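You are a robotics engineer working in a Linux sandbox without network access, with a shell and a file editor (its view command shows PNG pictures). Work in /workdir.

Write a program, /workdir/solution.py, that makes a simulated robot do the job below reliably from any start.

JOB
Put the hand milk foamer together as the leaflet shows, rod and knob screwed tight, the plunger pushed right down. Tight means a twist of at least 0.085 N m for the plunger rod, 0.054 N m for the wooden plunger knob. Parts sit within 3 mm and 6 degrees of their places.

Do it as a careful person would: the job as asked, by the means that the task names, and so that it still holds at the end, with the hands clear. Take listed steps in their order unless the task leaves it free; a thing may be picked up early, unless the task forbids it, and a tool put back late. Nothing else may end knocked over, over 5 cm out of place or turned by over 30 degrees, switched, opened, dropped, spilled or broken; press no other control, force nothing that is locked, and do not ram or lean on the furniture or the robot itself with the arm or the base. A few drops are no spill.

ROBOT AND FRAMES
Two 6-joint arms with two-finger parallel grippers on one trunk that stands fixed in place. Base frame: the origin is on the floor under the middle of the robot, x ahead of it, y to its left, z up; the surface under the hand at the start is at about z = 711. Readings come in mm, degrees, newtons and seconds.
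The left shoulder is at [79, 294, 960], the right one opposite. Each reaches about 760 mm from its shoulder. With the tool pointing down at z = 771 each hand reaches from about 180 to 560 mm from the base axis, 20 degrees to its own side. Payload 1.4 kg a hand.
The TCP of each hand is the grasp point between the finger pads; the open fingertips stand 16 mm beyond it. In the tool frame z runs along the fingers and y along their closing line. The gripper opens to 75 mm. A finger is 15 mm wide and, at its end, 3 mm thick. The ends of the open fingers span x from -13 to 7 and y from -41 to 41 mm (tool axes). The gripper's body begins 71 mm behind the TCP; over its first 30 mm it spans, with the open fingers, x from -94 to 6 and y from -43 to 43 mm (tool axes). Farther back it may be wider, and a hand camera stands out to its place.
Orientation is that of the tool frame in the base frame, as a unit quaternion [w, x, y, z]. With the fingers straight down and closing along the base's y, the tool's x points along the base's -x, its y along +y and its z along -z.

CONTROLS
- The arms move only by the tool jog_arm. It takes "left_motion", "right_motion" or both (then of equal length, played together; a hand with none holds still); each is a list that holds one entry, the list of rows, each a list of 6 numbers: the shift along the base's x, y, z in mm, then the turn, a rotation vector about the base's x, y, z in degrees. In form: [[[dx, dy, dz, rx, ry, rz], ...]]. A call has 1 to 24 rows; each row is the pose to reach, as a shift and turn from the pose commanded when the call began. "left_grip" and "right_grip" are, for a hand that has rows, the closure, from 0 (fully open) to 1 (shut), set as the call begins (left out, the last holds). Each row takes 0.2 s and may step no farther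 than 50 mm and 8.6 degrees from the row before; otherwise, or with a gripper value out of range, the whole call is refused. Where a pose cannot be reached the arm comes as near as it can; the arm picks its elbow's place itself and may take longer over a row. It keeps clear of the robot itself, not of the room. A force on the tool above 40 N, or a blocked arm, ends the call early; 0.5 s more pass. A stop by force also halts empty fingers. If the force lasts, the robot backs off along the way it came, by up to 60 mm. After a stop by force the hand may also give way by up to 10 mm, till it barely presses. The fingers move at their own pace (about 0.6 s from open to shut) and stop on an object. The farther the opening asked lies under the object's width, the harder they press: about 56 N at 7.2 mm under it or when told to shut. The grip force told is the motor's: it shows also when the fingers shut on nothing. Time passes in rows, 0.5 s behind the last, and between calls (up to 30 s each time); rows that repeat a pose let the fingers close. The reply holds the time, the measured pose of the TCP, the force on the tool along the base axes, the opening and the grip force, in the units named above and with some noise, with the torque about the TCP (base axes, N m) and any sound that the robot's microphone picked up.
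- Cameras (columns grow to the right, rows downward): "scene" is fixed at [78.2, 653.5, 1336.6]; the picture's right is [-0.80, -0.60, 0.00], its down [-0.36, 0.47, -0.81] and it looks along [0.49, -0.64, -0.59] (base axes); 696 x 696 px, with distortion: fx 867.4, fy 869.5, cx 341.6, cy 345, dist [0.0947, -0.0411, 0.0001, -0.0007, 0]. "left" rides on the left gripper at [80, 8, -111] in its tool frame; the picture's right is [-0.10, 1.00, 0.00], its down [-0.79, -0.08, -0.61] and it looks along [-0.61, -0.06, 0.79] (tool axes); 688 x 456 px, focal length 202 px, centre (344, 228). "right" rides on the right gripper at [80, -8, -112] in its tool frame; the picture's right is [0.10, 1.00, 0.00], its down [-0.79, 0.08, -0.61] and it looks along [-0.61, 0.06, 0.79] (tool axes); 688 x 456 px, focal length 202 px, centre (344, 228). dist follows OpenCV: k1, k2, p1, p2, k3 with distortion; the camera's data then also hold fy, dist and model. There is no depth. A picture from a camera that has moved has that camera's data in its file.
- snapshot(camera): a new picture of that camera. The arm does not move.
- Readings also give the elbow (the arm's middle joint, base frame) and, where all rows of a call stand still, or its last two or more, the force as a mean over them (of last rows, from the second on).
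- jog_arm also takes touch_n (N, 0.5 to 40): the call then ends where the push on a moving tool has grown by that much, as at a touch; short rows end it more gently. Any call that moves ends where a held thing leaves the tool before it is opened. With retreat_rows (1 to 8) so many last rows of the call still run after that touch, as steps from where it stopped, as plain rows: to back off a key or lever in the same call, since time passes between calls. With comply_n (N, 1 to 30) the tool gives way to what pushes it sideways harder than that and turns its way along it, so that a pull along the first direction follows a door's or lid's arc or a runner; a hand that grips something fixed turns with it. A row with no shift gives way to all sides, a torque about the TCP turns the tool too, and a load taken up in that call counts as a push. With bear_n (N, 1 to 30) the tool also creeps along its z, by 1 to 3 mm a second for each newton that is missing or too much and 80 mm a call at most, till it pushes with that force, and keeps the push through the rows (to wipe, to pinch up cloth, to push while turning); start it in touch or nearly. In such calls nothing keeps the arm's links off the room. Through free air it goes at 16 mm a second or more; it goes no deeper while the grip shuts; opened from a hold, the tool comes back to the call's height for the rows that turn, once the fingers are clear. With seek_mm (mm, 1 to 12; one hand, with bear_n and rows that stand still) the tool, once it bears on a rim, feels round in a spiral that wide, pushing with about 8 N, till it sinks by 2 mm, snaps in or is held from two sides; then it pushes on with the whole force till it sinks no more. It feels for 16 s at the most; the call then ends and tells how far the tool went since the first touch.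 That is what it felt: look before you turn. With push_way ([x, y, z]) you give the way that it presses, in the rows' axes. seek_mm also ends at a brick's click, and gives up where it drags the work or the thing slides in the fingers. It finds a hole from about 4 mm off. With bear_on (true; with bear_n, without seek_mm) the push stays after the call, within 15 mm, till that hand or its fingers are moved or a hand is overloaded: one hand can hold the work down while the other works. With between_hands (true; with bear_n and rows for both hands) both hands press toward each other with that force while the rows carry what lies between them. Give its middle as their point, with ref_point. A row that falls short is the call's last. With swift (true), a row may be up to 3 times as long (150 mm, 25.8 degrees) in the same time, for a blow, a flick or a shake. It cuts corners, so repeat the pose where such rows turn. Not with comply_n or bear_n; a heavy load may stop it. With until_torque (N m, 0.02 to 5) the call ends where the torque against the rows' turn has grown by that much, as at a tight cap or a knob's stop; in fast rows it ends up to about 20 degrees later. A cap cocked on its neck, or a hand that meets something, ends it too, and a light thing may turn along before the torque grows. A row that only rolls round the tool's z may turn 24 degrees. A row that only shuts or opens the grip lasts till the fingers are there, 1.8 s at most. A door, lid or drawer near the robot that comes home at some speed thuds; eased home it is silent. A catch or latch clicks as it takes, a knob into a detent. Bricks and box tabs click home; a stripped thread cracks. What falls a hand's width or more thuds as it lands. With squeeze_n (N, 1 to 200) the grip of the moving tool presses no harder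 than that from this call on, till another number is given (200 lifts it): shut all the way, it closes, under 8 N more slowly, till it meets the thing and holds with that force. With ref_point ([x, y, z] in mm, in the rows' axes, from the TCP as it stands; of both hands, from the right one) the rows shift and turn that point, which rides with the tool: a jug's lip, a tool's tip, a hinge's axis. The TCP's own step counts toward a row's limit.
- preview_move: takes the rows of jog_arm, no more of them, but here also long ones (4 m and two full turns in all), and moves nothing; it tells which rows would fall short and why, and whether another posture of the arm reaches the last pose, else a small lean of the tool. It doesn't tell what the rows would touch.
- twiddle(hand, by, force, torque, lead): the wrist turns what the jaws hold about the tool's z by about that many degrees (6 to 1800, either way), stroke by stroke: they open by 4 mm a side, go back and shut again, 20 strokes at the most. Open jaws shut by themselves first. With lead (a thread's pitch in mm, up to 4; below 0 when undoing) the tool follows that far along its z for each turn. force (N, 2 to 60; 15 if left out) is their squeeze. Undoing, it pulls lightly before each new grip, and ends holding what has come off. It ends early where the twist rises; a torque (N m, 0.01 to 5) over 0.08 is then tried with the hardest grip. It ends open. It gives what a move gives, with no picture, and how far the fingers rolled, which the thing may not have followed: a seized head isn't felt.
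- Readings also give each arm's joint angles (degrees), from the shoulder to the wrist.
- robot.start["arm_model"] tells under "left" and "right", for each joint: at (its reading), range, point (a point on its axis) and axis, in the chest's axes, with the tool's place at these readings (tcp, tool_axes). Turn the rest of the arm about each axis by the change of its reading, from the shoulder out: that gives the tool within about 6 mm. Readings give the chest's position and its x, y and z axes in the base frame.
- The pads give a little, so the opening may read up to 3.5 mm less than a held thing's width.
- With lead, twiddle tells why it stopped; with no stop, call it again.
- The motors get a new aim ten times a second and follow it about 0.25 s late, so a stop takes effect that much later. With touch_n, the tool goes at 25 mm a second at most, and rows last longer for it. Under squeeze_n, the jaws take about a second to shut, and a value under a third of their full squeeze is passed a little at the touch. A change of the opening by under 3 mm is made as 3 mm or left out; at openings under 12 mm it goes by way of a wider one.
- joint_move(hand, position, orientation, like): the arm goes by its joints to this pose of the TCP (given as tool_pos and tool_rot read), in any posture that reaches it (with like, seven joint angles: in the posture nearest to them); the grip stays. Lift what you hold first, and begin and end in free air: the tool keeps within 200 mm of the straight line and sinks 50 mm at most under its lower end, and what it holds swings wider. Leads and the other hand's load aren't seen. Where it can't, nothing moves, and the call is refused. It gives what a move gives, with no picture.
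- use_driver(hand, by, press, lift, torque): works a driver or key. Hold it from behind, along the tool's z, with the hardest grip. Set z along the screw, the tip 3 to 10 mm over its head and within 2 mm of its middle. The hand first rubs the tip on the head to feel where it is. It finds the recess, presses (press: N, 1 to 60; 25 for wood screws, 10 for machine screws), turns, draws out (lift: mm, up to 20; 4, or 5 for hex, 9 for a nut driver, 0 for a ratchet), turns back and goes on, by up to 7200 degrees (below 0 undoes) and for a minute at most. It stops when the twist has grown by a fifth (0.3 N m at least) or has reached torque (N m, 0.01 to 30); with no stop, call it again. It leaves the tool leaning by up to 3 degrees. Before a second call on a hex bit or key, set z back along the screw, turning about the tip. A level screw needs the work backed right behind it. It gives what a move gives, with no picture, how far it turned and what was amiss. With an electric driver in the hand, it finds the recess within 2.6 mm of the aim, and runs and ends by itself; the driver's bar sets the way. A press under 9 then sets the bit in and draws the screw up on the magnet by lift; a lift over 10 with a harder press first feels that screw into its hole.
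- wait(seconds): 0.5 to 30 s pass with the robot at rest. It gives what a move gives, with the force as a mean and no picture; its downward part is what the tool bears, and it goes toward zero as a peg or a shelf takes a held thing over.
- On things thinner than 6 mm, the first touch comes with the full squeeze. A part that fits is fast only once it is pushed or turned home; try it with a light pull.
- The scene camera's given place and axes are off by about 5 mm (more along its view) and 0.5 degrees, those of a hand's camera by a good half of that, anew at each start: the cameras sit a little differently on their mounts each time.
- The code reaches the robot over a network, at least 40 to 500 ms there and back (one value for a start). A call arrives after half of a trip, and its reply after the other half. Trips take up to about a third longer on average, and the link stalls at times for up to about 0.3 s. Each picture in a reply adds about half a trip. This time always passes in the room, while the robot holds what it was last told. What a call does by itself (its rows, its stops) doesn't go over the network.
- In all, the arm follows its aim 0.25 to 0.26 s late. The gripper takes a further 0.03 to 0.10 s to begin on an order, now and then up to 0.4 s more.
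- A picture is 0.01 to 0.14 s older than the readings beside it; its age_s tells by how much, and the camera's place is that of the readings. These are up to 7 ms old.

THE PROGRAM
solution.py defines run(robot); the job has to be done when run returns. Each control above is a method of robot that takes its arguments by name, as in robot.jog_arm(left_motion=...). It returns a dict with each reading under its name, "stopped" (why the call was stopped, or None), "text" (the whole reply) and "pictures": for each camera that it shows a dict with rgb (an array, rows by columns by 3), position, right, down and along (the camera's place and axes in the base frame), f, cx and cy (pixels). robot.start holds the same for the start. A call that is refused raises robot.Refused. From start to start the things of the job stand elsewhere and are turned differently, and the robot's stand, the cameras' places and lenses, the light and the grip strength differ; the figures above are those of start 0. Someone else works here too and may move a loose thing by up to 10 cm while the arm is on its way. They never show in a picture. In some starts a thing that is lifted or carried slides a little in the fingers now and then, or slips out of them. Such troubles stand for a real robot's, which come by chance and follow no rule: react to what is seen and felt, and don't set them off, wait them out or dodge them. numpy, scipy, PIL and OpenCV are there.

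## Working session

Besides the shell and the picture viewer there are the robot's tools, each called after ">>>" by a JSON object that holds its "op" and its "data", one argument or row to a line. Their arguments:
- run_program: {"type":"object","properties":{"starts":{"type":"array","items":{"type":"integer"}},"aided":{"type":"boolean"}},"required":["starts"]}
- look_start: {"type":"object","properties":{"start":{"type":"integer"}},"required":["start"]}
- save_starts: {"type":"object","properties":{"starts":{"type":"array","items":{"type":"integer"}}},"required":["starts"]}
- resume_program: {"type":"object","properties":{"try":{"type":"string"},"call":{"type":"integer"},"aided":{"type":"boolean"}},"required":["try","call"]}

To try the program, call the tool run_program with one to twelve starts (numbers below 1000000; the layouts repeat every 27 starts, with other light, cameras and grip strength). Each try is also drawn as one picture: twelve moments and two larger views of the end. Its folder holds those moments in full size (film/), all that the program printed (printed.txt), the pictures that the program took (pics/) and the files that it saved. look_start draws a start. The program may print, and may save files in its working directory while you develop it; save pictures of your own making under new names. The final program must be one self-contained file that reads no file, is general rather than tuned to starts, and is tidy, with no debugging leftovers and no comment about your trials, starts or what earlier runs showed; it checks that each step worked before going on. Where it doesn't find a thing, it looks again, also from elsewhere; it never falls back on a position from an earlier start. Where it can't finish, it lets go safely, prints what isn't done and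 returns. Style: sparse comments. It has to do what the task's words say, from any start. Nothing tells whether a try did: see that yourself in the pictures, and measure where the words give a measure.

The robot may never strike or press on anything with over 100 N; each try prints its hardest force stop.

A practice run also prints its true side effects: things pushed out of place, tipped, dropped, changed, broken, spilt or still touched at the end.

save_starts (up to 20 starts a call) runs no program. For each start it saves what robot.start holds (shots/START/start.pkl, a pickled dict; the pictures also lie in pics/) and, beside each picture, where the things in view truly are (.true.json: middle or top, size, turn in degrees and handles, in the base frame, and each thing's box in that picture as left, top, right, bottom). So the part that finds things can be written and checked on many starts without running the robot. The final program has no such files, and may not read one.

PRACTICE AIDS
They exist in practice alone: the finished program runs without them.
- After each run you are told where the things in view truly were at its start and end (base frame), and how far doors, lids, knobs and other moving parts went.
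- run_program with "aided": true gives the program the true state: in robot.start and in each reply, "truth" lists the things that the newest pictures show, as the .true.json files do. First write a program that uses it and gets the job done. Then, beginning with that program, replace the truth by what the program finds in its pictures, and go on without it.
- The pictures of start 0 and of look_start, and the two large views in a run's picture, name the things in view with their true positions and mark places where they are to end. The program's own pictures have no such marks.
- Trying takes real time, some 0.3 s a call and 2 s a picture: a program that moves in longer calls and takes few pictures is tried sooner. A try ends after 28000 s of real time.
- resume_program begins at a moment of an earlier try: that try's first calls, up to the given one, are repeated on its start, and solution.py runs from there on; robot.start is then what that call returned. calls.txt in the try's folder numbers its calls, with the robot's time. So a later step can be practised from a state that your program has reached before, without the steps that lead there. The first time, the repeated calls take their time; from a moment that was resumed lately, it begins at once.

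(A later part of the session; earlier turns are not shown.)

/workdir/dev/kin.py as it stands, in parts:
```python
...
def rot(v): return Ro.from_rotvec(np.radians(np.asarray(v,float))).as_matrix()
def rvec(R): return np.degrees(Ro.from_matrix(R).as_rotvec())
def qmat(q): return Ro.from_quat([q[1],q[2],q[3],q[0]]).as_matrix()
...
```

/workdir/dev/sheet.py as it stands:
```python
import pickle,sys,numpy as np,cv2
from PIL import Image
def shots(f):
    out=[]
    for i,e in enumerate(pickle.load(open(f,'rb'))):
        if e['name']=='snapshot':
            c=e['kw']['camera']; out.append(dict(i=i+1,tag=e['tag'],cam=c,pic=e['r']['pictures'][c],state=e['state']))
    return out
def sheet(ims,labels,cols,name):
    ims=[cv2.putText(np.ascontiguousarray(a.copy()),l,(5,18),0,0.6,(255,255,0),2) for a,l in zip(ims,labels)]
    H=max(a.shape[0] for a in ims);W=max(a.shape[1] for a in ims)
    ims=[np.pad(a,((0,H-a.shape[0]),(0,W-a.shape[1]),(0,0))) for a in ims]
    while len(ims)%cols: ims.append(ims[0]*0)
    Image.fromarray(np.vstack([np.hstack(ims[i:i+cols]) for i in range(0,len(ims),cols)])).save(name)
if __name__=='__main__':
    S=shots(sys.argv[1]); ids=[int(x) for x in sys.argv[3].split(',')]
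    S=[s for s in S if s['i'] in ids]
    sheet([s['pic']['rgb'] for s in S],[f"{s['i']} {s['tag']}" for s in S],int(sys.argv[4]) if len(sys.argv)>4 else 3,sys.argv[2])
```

View /workdir/view/a.png

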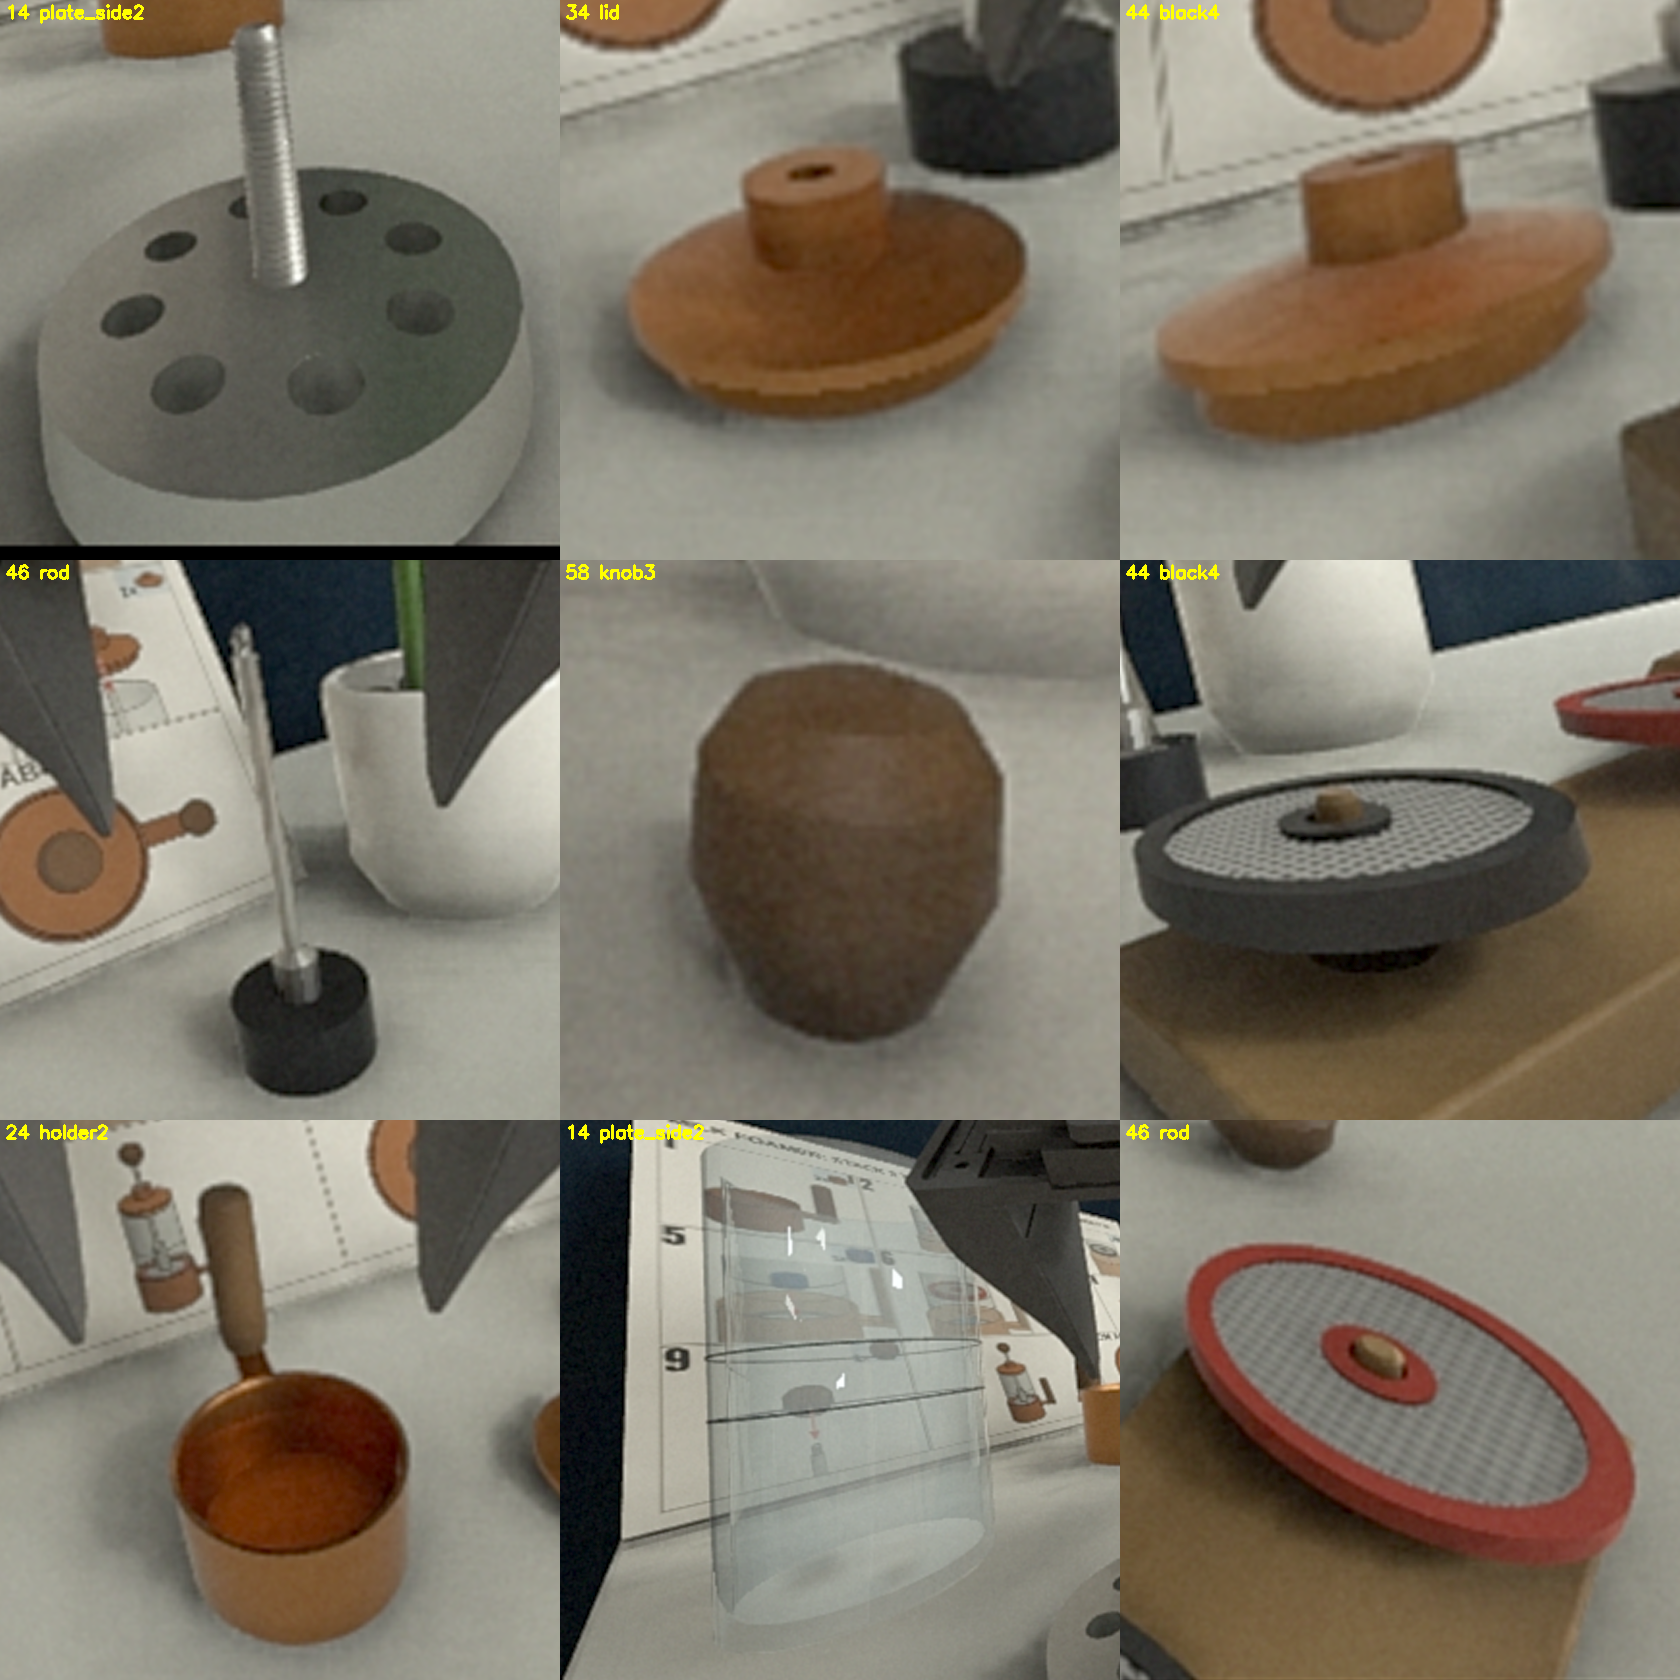

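View /workdir/view/b.png

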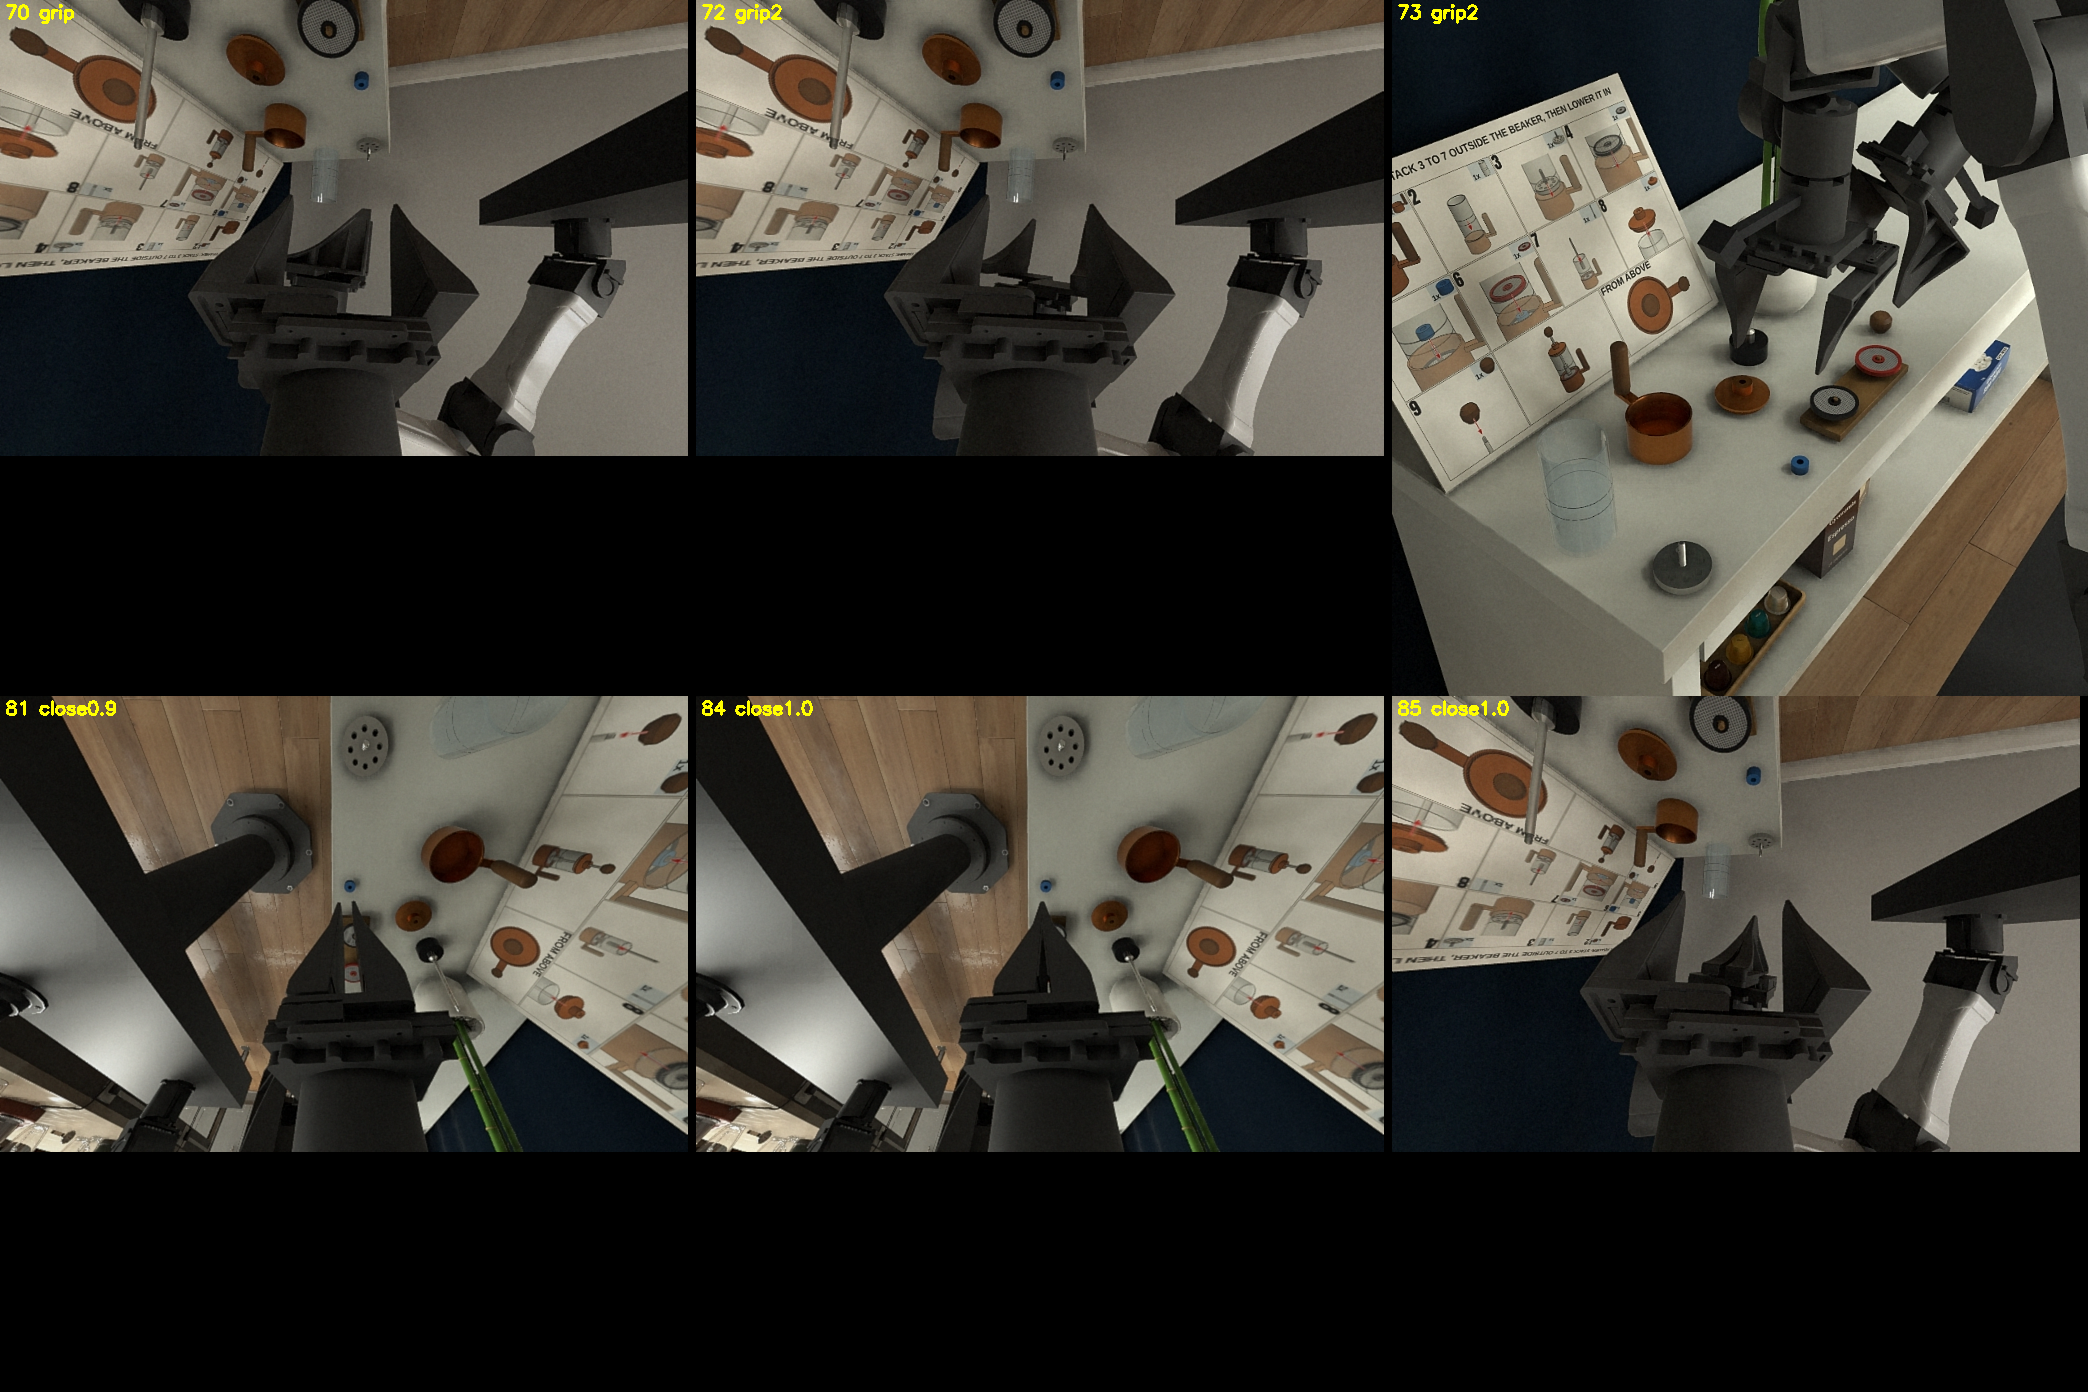

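```bash
cd /workdir; cat > dev/ov0.py <<'E'
import sys; sys.path.insert(0,'dev')
from sheet import *
from kin import *
S={s['i']:s for s in shots('runs/005_start0/log.pkl')}
C=[((420,278),26,721),((420,278),3,748),((422,25),26,738),((423,-67),26,738),((409,109),9,721),((520,59),30.5,720),((565,-12),23,733),((565,-12),3,850),((467,-151),13.5,725),((513,299),30,826),((513,299),30,711),((545.5,166.4),34,750)]
ims=[];L=[]
for i in (2,18,24,34,50,66):
    p=S[i]['pic']; im=p['rgb'].copy(); R=np.array([p['right'],p['down'],p['along']])
    for c,r,z in C:
        t=np.linspace(0,6.283,40); P=np.c_[c[0]+r*np.cos(t),c[1]+r*np.sin(t),z+0*t]
        X=(P-p['position'])@R.T
        if X[:,2].min()<10: continue
        u=X[:,:2]/X[:,2:]*p['f']+[p['cx'],p['cy']]
        cv2.polylines(im,[np.int32(u*16)],True,(0,255,0),1,cv2.LINE_AA,4)
    ims.append(im);L.append(str(i))
sheet(ims,L,3,'view/a.png')
# camera in tool frame
for i in (2,18,24,34,50,66):
    p=S[i]['pic'];h=S[i]['cam'];st=S[i]['state']
    R=qmat(st[h+'_tool_rot']); print(h,(R.T@(p['position']-st[h+'_tool_pos'])).round(1),(R.T@np.array([p['right'],p['down'],p['along']]).T).T.round(4).tolist(),p['f'],p['age_s'])
for s in range(4):
    st=pickle.load(open(f'shots/{s}/start.pkl','rb'))
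    for h in('left','right'):
        p=st['pictures'][h]
        R=qmat(st[h+'_tool_rot']); print(h,(R.T@(p['position']-st[h+'_tool_pos'])).round(1),(R.T@np.array([p['right'],p['down'],p['along']]).T).T.round(4).tolist(),p['f'],p['age_s'])
E
python3 dev/ov0.py
```

```text
left [  78.8    8.  -110.3] [[-0.0986, 0.9951, 0.0029], [-0.7877, -0.0763, -0.6113], [-0.6081, -0.0625, 0.7914]] 202.4 0.027
left [  78.5    7.6 -110.6] [[-0.0977, 0.9953, -0.0002], [-0.7857, -0.0772, -0.6136], [-0.6108, -0.0597, 0.7896]] 202.4 0.042
left [  79.     8.  -109.9] [[-0.0975, 0.9952, 0.0015], [-0.7873, -0.0762, -0.6119], [-0.6088, -0.0607, 0.791]] 202.4 0.024
left [  80.     8.  -109.9] [[-0.0965, 0.9954, 0.0027], [-0.7864, -0.0746, -0.6133], [-0.6101, -0.0615, 0.7899]] 202.4 0.047
right [  79.9   -7.9 -110.8] [[0.0963, 0.9954, 0.0003], [-0.7867, 0.0762, -0.6127], [-0.6099, 0.0588, 0.7903]] 202.4 0.021
right [  80.4   -7.7 -111. ] [[0.0973, 0.9953, 0.0005], [-0.7884, 0.0774, -0.6104], [-0.6075, 0.059, 0.7922]] 202.4 0.028
left [  79.2    8.  -110.3] [[-0.0977, 0.9952, 0.0016], [-0.7874, -0.0762, -0.6117], [-0.6086, -0.0612, 0.791]] 202.4 0.018
right [  79.6   -7.7 -111. ] [[0.0965, 0.9953, 0.0016], [-0.7885, 0.0773, -0.61], [-0.6073, 0.0576, 0.7924]] 202.4 0.03
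left [  80.6    7.4 -111. ] [[-0.0972, 0.9953, -0.0002], [-0.7864, -0.0769, -0.613], [-0.61, -0.0594, 0.7902]] 202.4 0.021
right [  80.1   -8.1 -111. ] [[0.0974, 0.9953, -0.0007], [-0.7871, 0.0767, -0.6122], [-0.6092, 0.0601, 0.7908]] 202.4 0.028
left [  79.7    7.3 -110.5] [[-0.0983, 0.9952, -0.0005], [-0.7882, -0.0781, -0.6103], [-0.6075, -0.0596, 0.7922]] 202.4 0.04
right [  79.8   -7.8 -110.8] [[0.0963, 0.9953, -0.0029], [-0.7888, 0.0746, -0.6101], [-0.6071, 0.061, 0.7923]] 202.4 0.033
left [  79.8    8.1 -111.2] [[-0.0965, 0.9953, 0.0001], [-0.7866, -0.0761, -0.6129], [-0.6099, -0.0593, 0.7903]] 202.4 0.049
right [  80.2   -7.7 -110.9] [[0.0992, 0.9951, 0.0013], [-0.7871, 0.0792, -0.6118], [-0.6088, 0.0595, 0.791]] 202.4 0.048
```

View /workdir/view/a.png

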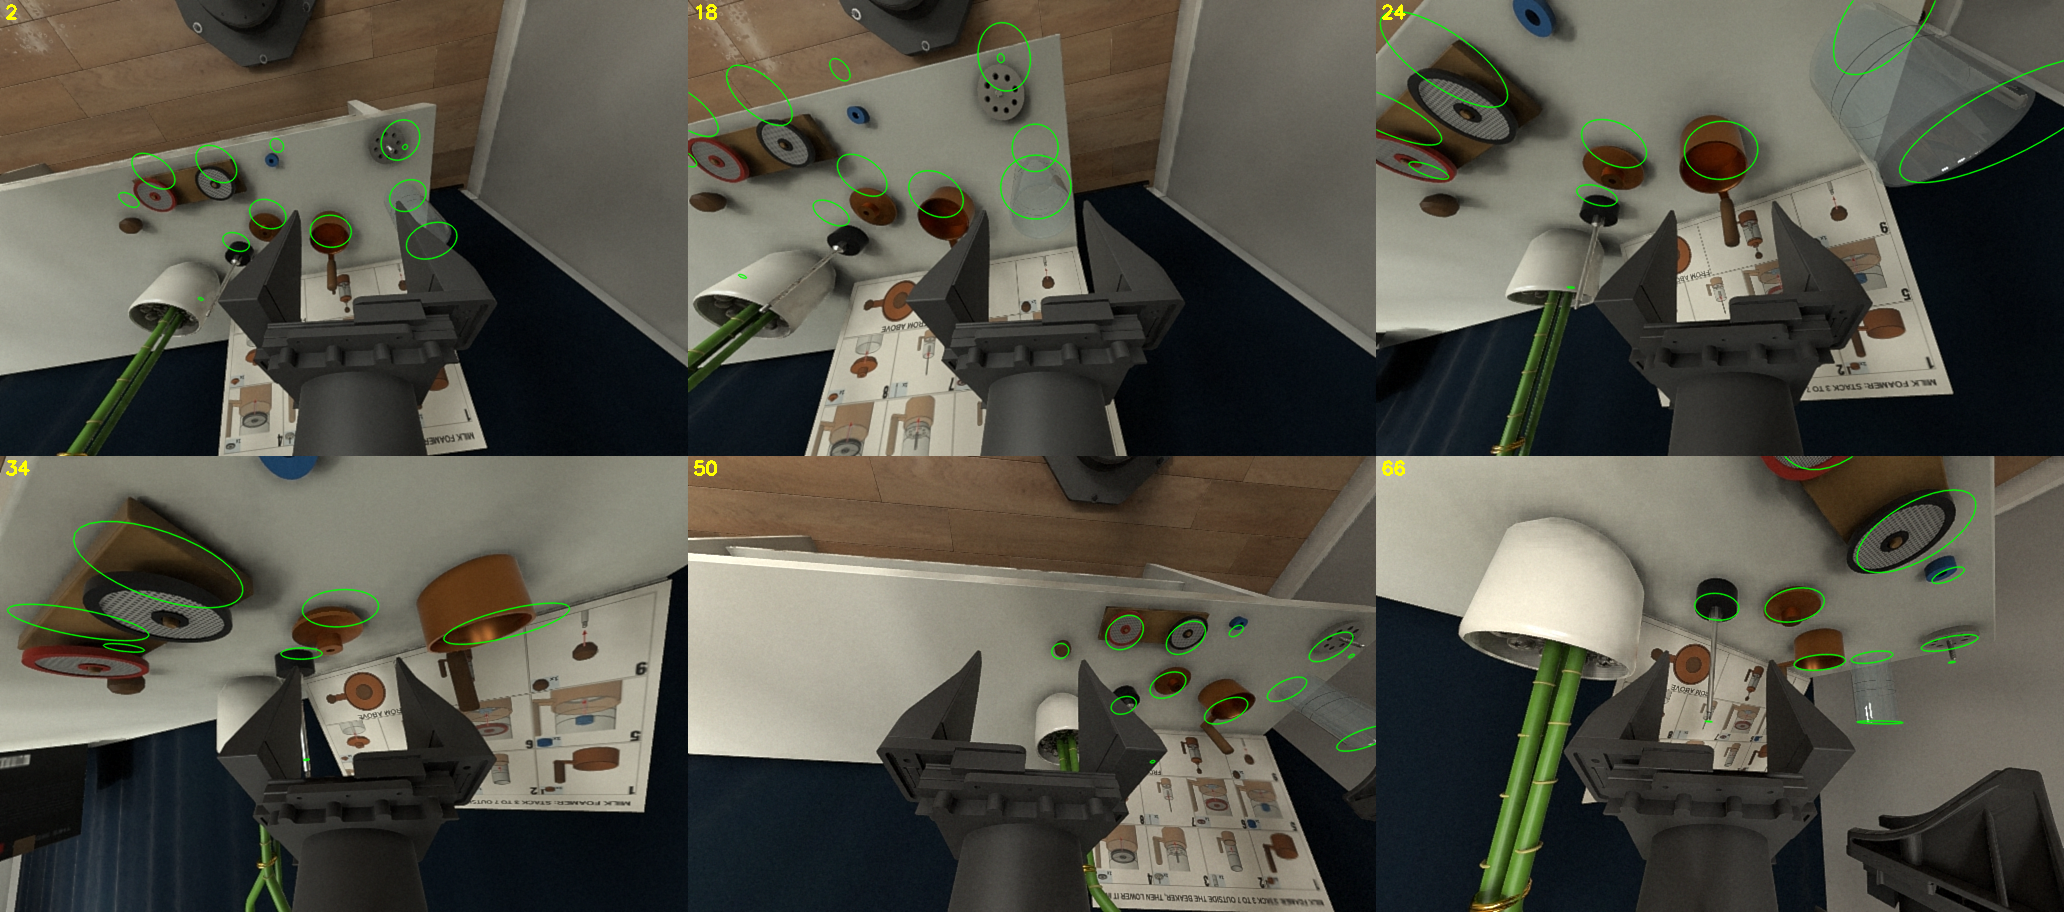

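```bash
cd /workdir; cat > dev/manh.py <<'E'
import sys; sys.path.insert(0,'dev')
from sheet import *
from kin import *
import time
LSD=cv2.createLineSegmentDetector(cv2.LSD_REFINE_STD,0.8)
def segs(p):
    g=(255*(cv2.cvtColor(p['rgb'],cv2.COLOR_RGB2GRAY)/255.)**0.75).astype(np.uint8)
    L=LSD.detect(g)[0].reshape(-1,4)
    n=np.hypot(L[:,0]-L[:,2],L[:,1]-L[:,3]); m=(L[:,:2]+L[:,2:])/2
    grip=(m[:,1]>195)&(np.abs(m[:,0]-344)<np.interp(m[:,1],[195,295,380,456],[70,165,110,90]))
    k=(n>22)&~grip
    return L[k],n[k]
def manh(p,R0,L,n):
    a=np.c_[(L[:,:2]-[p['cx']-.5,p['cy']-.5])/p['f'],np.ones(len(L))]; b=np.c_[(L[:,2:]-[p['cx']-.5,p['cy']-.5])/p['f'],np.ones(len(L))]
    mid=(a+b)/2; h=(b-a)/2*p['f']
    def res(R):  # R: cam->world ; rows are world axes in cam
        v=R[...,None,:,:]  # (..,1,3,3)
        d=v[...,:2]-mid[:,None,:2]*v[...,2:]
        d=d/np.linalg.norm(d,axis=-1,keepdims=True)
        return h[:,None,0]*d[...,1]-h[:,None,1]*d[...,0]
    g=np.arange(-9,9.1,1.5); W=np.stack(np.meshgrid(g,g,g),-1).reshape(-1,3)
    Rs=rot(W)@R0
    r=np.abs(res(Rs)).min(-1)/(n/2)
    sc=(np.exp(-0.5*(r/np.radians(1.0))**2)*n).sum(1)
    R=Rs[sc.argmax()]
    for s in (1.5,1,.7,.5,.3,.2,.2):
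        r=res(R); k=np.abs(r).argmin(1); I=np.arange(len(k)); r0=r[I,k]
        J=np.stack([(res(rot(e*0.01)@R)[I,k]-r0)/0.01 for e in np.eye(3)],1)
        sig=np.hypot(0.1+0.5/np.sqrt(n),np.radians(s)*n/2*0.5)
        w=1/sig**2/(1+(r0/sig/2)**2)**2
        H=J.T@(w[:,None]*J)+np.eye(3)/25
        R=rot(-np.linalg.solve(H,J.T@(w*r0)))@R
    return R,np.sqrt(np.diag(np.linalg.inv(H))),k,np.abs(r0)<2*sig
if __name__=='__main__':
  ims=[];lab=[]
  for s in shots('runs/005_start0/log.pkl'):
    if s['cam']=='scene': continue
    p=s['pic']; R0=np.array([p['right'],p['down'],p['along']]).T
    t=time.time();L,n=segs(p); R,sd,k,inl=manh(p,R0,L,n)
    q=np.delete(s['state'][s['cam']+'_joint angles'],2)
    e=rvec(R@R0.T); az=-q[0] if s['cam']=='left' else q[0]
    print(s['i'],s['cam'][0],q.round(0),(rot([0,0,-az])@e).round(2),sd.round(2),len(L),inl.sum(),round(time.time()-t,2))
    if s['i'] in(2,24,34,44,58,66):
        im=p['rgb'].copy()
        for l,kk,ii in zip(L,k,inl): cv2.line(im,tuple(np.int32(l[:2])),tuple(np.int32(l[2:])),[(255,0,0),(0,255,0),(0,128,255)][kk] if ii else (255,255,255),1)
        ims.append(im);lab.append(str(s['i']))
  sheet(ims,lab,3,'view/a.png')
E
python3 dev/manh.py
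```

```text
2 l [14. 33. 80. 67. 90. 14.] [ 3.1   3.36 -3.88] [0.09 0.09 0.07] 64 44 0.08
4 l [ 3. 34. 88. 58. 90.  4.] [ 3.02  3.46 -3.84] [0.1  0.11 0.05] 69 45 0.06
6 l [ 3. 39. 95. 45. 90.  3.] [ 3.02  3.42 -3.79] [0.08 0.11 0.05] 79 44 0.06
8 l [ 3. 41. 96. 40. 92.  4.] [ 3.31  3.38 -3.69] [0.09 0.12 0.06] 77 45 0.06
10 l [ 3. 41. 96. 45. 91.  4.] [ 2.93  3.35 -3.9 ] [0.12 0.14 0.05] 79 42 0.06
12 l [  1.  24. 131.  -7.  66. -32.] [ 4.21  2.65 -1.53] [0.07 0.07 0.04] 104 71 0.07
14 l [ -3.  31. 139. -36.  47. -34.] [ 3.63  1.67 -0.02] [0.06 0.07 0.04] 124 75 0.08
16 l [  3.  17. 117.  22.  73. -33.] [ 4.02  2.88 -2.11] [0.08 0.07 0.04] 87 62 0.06
18 l [ 0. 58. 44. 79. 90. -0.] [ 2.76  5.14 -3.96] [0.11 0.12 0.06] 77 36 0.05
20 l [ 0. 34. 94. 28. 90. -0.] [ 3.91  3.49 -2.88] [0.07 0.09 0.12] 59 28 0.04
22 l [ 0. 30. 92. 34. 90. -0.] [ 3.84  3.79 -2.63] [0.07 0.08 0.12] 66 27 0.04
24 l [16. 40. 86. 29. 90.  1.] [ 4.07  3.77 -2.54] [0.07 0.07 0.1 ] 118 50 0.07
26 l [28. 43. 79. 57. 90.  8.] [ 3.25  3.4  -3.57] [0.07 0.07 0.04] 104 61 0.07
28 l [28. 51. 83. 45. 90.  8.] [ 3.28  3.6  -3.54] [0.07 0.06 0.04] 98 57 0.07
30 l [27. 59. 67. 52. 90.  7.] [ 3.31  3.4  -3.85] [0.06 0.12 0.04] 106 57 0.07
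32 l [ 29.  32. 127. -24.  96.   7.] [ 4.56  4.35 -0.77] [0.07 0.07 0.04] 97 56 0.07
34 l [ 30.  39. 112. -16.  97.   7.] [ 4.64  4.37 -1.3 ] [0.09 0.07 0.07] 113 54 0.07
36 l [28. 62. 56. 52. 92.  7.] [ 3.77  3.89 -3.38] [0.07 0.19 0.04] 108 45 0.07
38 l [36. 62. 55. 65. 90.  7.] [ 3.42  3.57 -3.62] [0.06 0.14 0.04] 93 58 0.06
40 l [36. 62. 56. 60. 90.  7.] [ 3.82  3.36 -3.43] [0.06 0.28 0.04] 93 56 0.07
42 l [ 37.  40. 110. -12. 102.  12.] [ 4.67  4.79 -0.88] [0.09 0.08 0.03] 123 60 0.08
44 l [ 39.  40. 126. -51. 107.   9.] [4.52 5.16 0.48] [0.08 0.06 0.16] 126 55 0.08
46 l [35. 43. 87. 11. 96.  7.] [ 4.67  4.39 -1.39] [0.08 0.07 0.08] 132 60 0.09
48 l [22. 34. 81. 66. 90. 21.] [ 3.36  3.41 -3.99] [0.09 0.09 0.05] 65 47 0.05
50 r [14. 29. 86. 66. 90. 14.] [-0.72  0.24 -1.8 ] [0.1  0.07 0.05] 89 54 0.06
52 r [20. 54. 66. 60. 90.  0.] [-0.91  0.34 -1.97] [0.11 0.14 0.05] 53 34 0.04
54 r [20. 57. 67. 55. 90.  0.] [-0.95  0.18 -1.94] [0.11 0.14 0.05] 56 35 0.04
56 r [ 20.  35. 122. -21.  90.   0.] [ 0.7   0.29 -1.77] [0.17 0.14 0.08] 56 16 0.04
58 r [ 22.  38. 137. -60.  92.   1.] [ 1.21  0.38 -0.69] [0.13 0.11 0.42] 79 28 0.05
60 r [ 33.  31. 113.   6.  92.   3.] [ 0.18  0.14 -1.8 ] [0.18 0.06 0.09] 53 23 0.04
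62 r [33. 56. 69. 54. 90.  2.] [-1.18  0.21 -1.54] [0.14 0.11 0.07] 62 42 0.04
64 r [33. 70. 42. 68. 90.  2.] [-1.82  1.18 -1.43] [0.14 0.21 0.08] 56 30 0.04
66 r [29. 40. 93.  8. 86. -4.] [-0.41 -0.03 -1.59] [0.1  0.12 0.05] 105 30 0.07
68 r [ 29.  13. 111.  26.  85.  -9.] [-0.08  0.56 -1.85] [0.16 0.07 0.1 ] 50 25 0.04
70 r [ 35.  19. 111.   8.  61. -28.] [-0.01  1.45 -1.72] [0.07 0.13 0.1 ] 125 55 0.08
72 r [ 35.  19. 111.   8.  61. -28.] [-0.    1.6  -1.68] [0.08 0.13 0.11] 126 52 0.08
75 l [ 29.  30.  85.  65.  90. -51.] [ 3.11  3.61 -3.59] [0.04 0.15 0.06] 107 59 0.07
76 r [ 35.  19. 111.   8.  61. -28.] [ 0.04  1.49 -1.74] [0.07 0.12 0.1 ] 128 59 0.08
78 l [ 29.  30.  85.  65.  90. -51.] [ 3.25  3.47 -3.65] [0.04 0.14 0.06] 110 55 0.07
79 r [ 35.  19. 111.   8.  61. -28.] [ 0.03  1.53 -1.69] [0.07 0.12 0.09] 116 50 0.07
81 l [ 29.  30.  85.  65.  90. -51.] [ 3.17  3.61 -3.64] [0.04 0.15 0.06] 105 57 0.07
82 r [ 35.  19. 111.   8.  61. -28.] [ 0.03  1.44 -1.79] [0.08 0.13 0.11] 119 48 0.08
84 l [ 29.  30.  85.  65.  90. -51.] [ 3.21  3.5  -3.59] [0.04 0.14 0.06] 111 55 0.07
85 r [ 35.  19. 111.   8.  61. -28.] [ 0.02  1.46 -1.79] [0.07 0.11 0.09] 126 51 0.08
```

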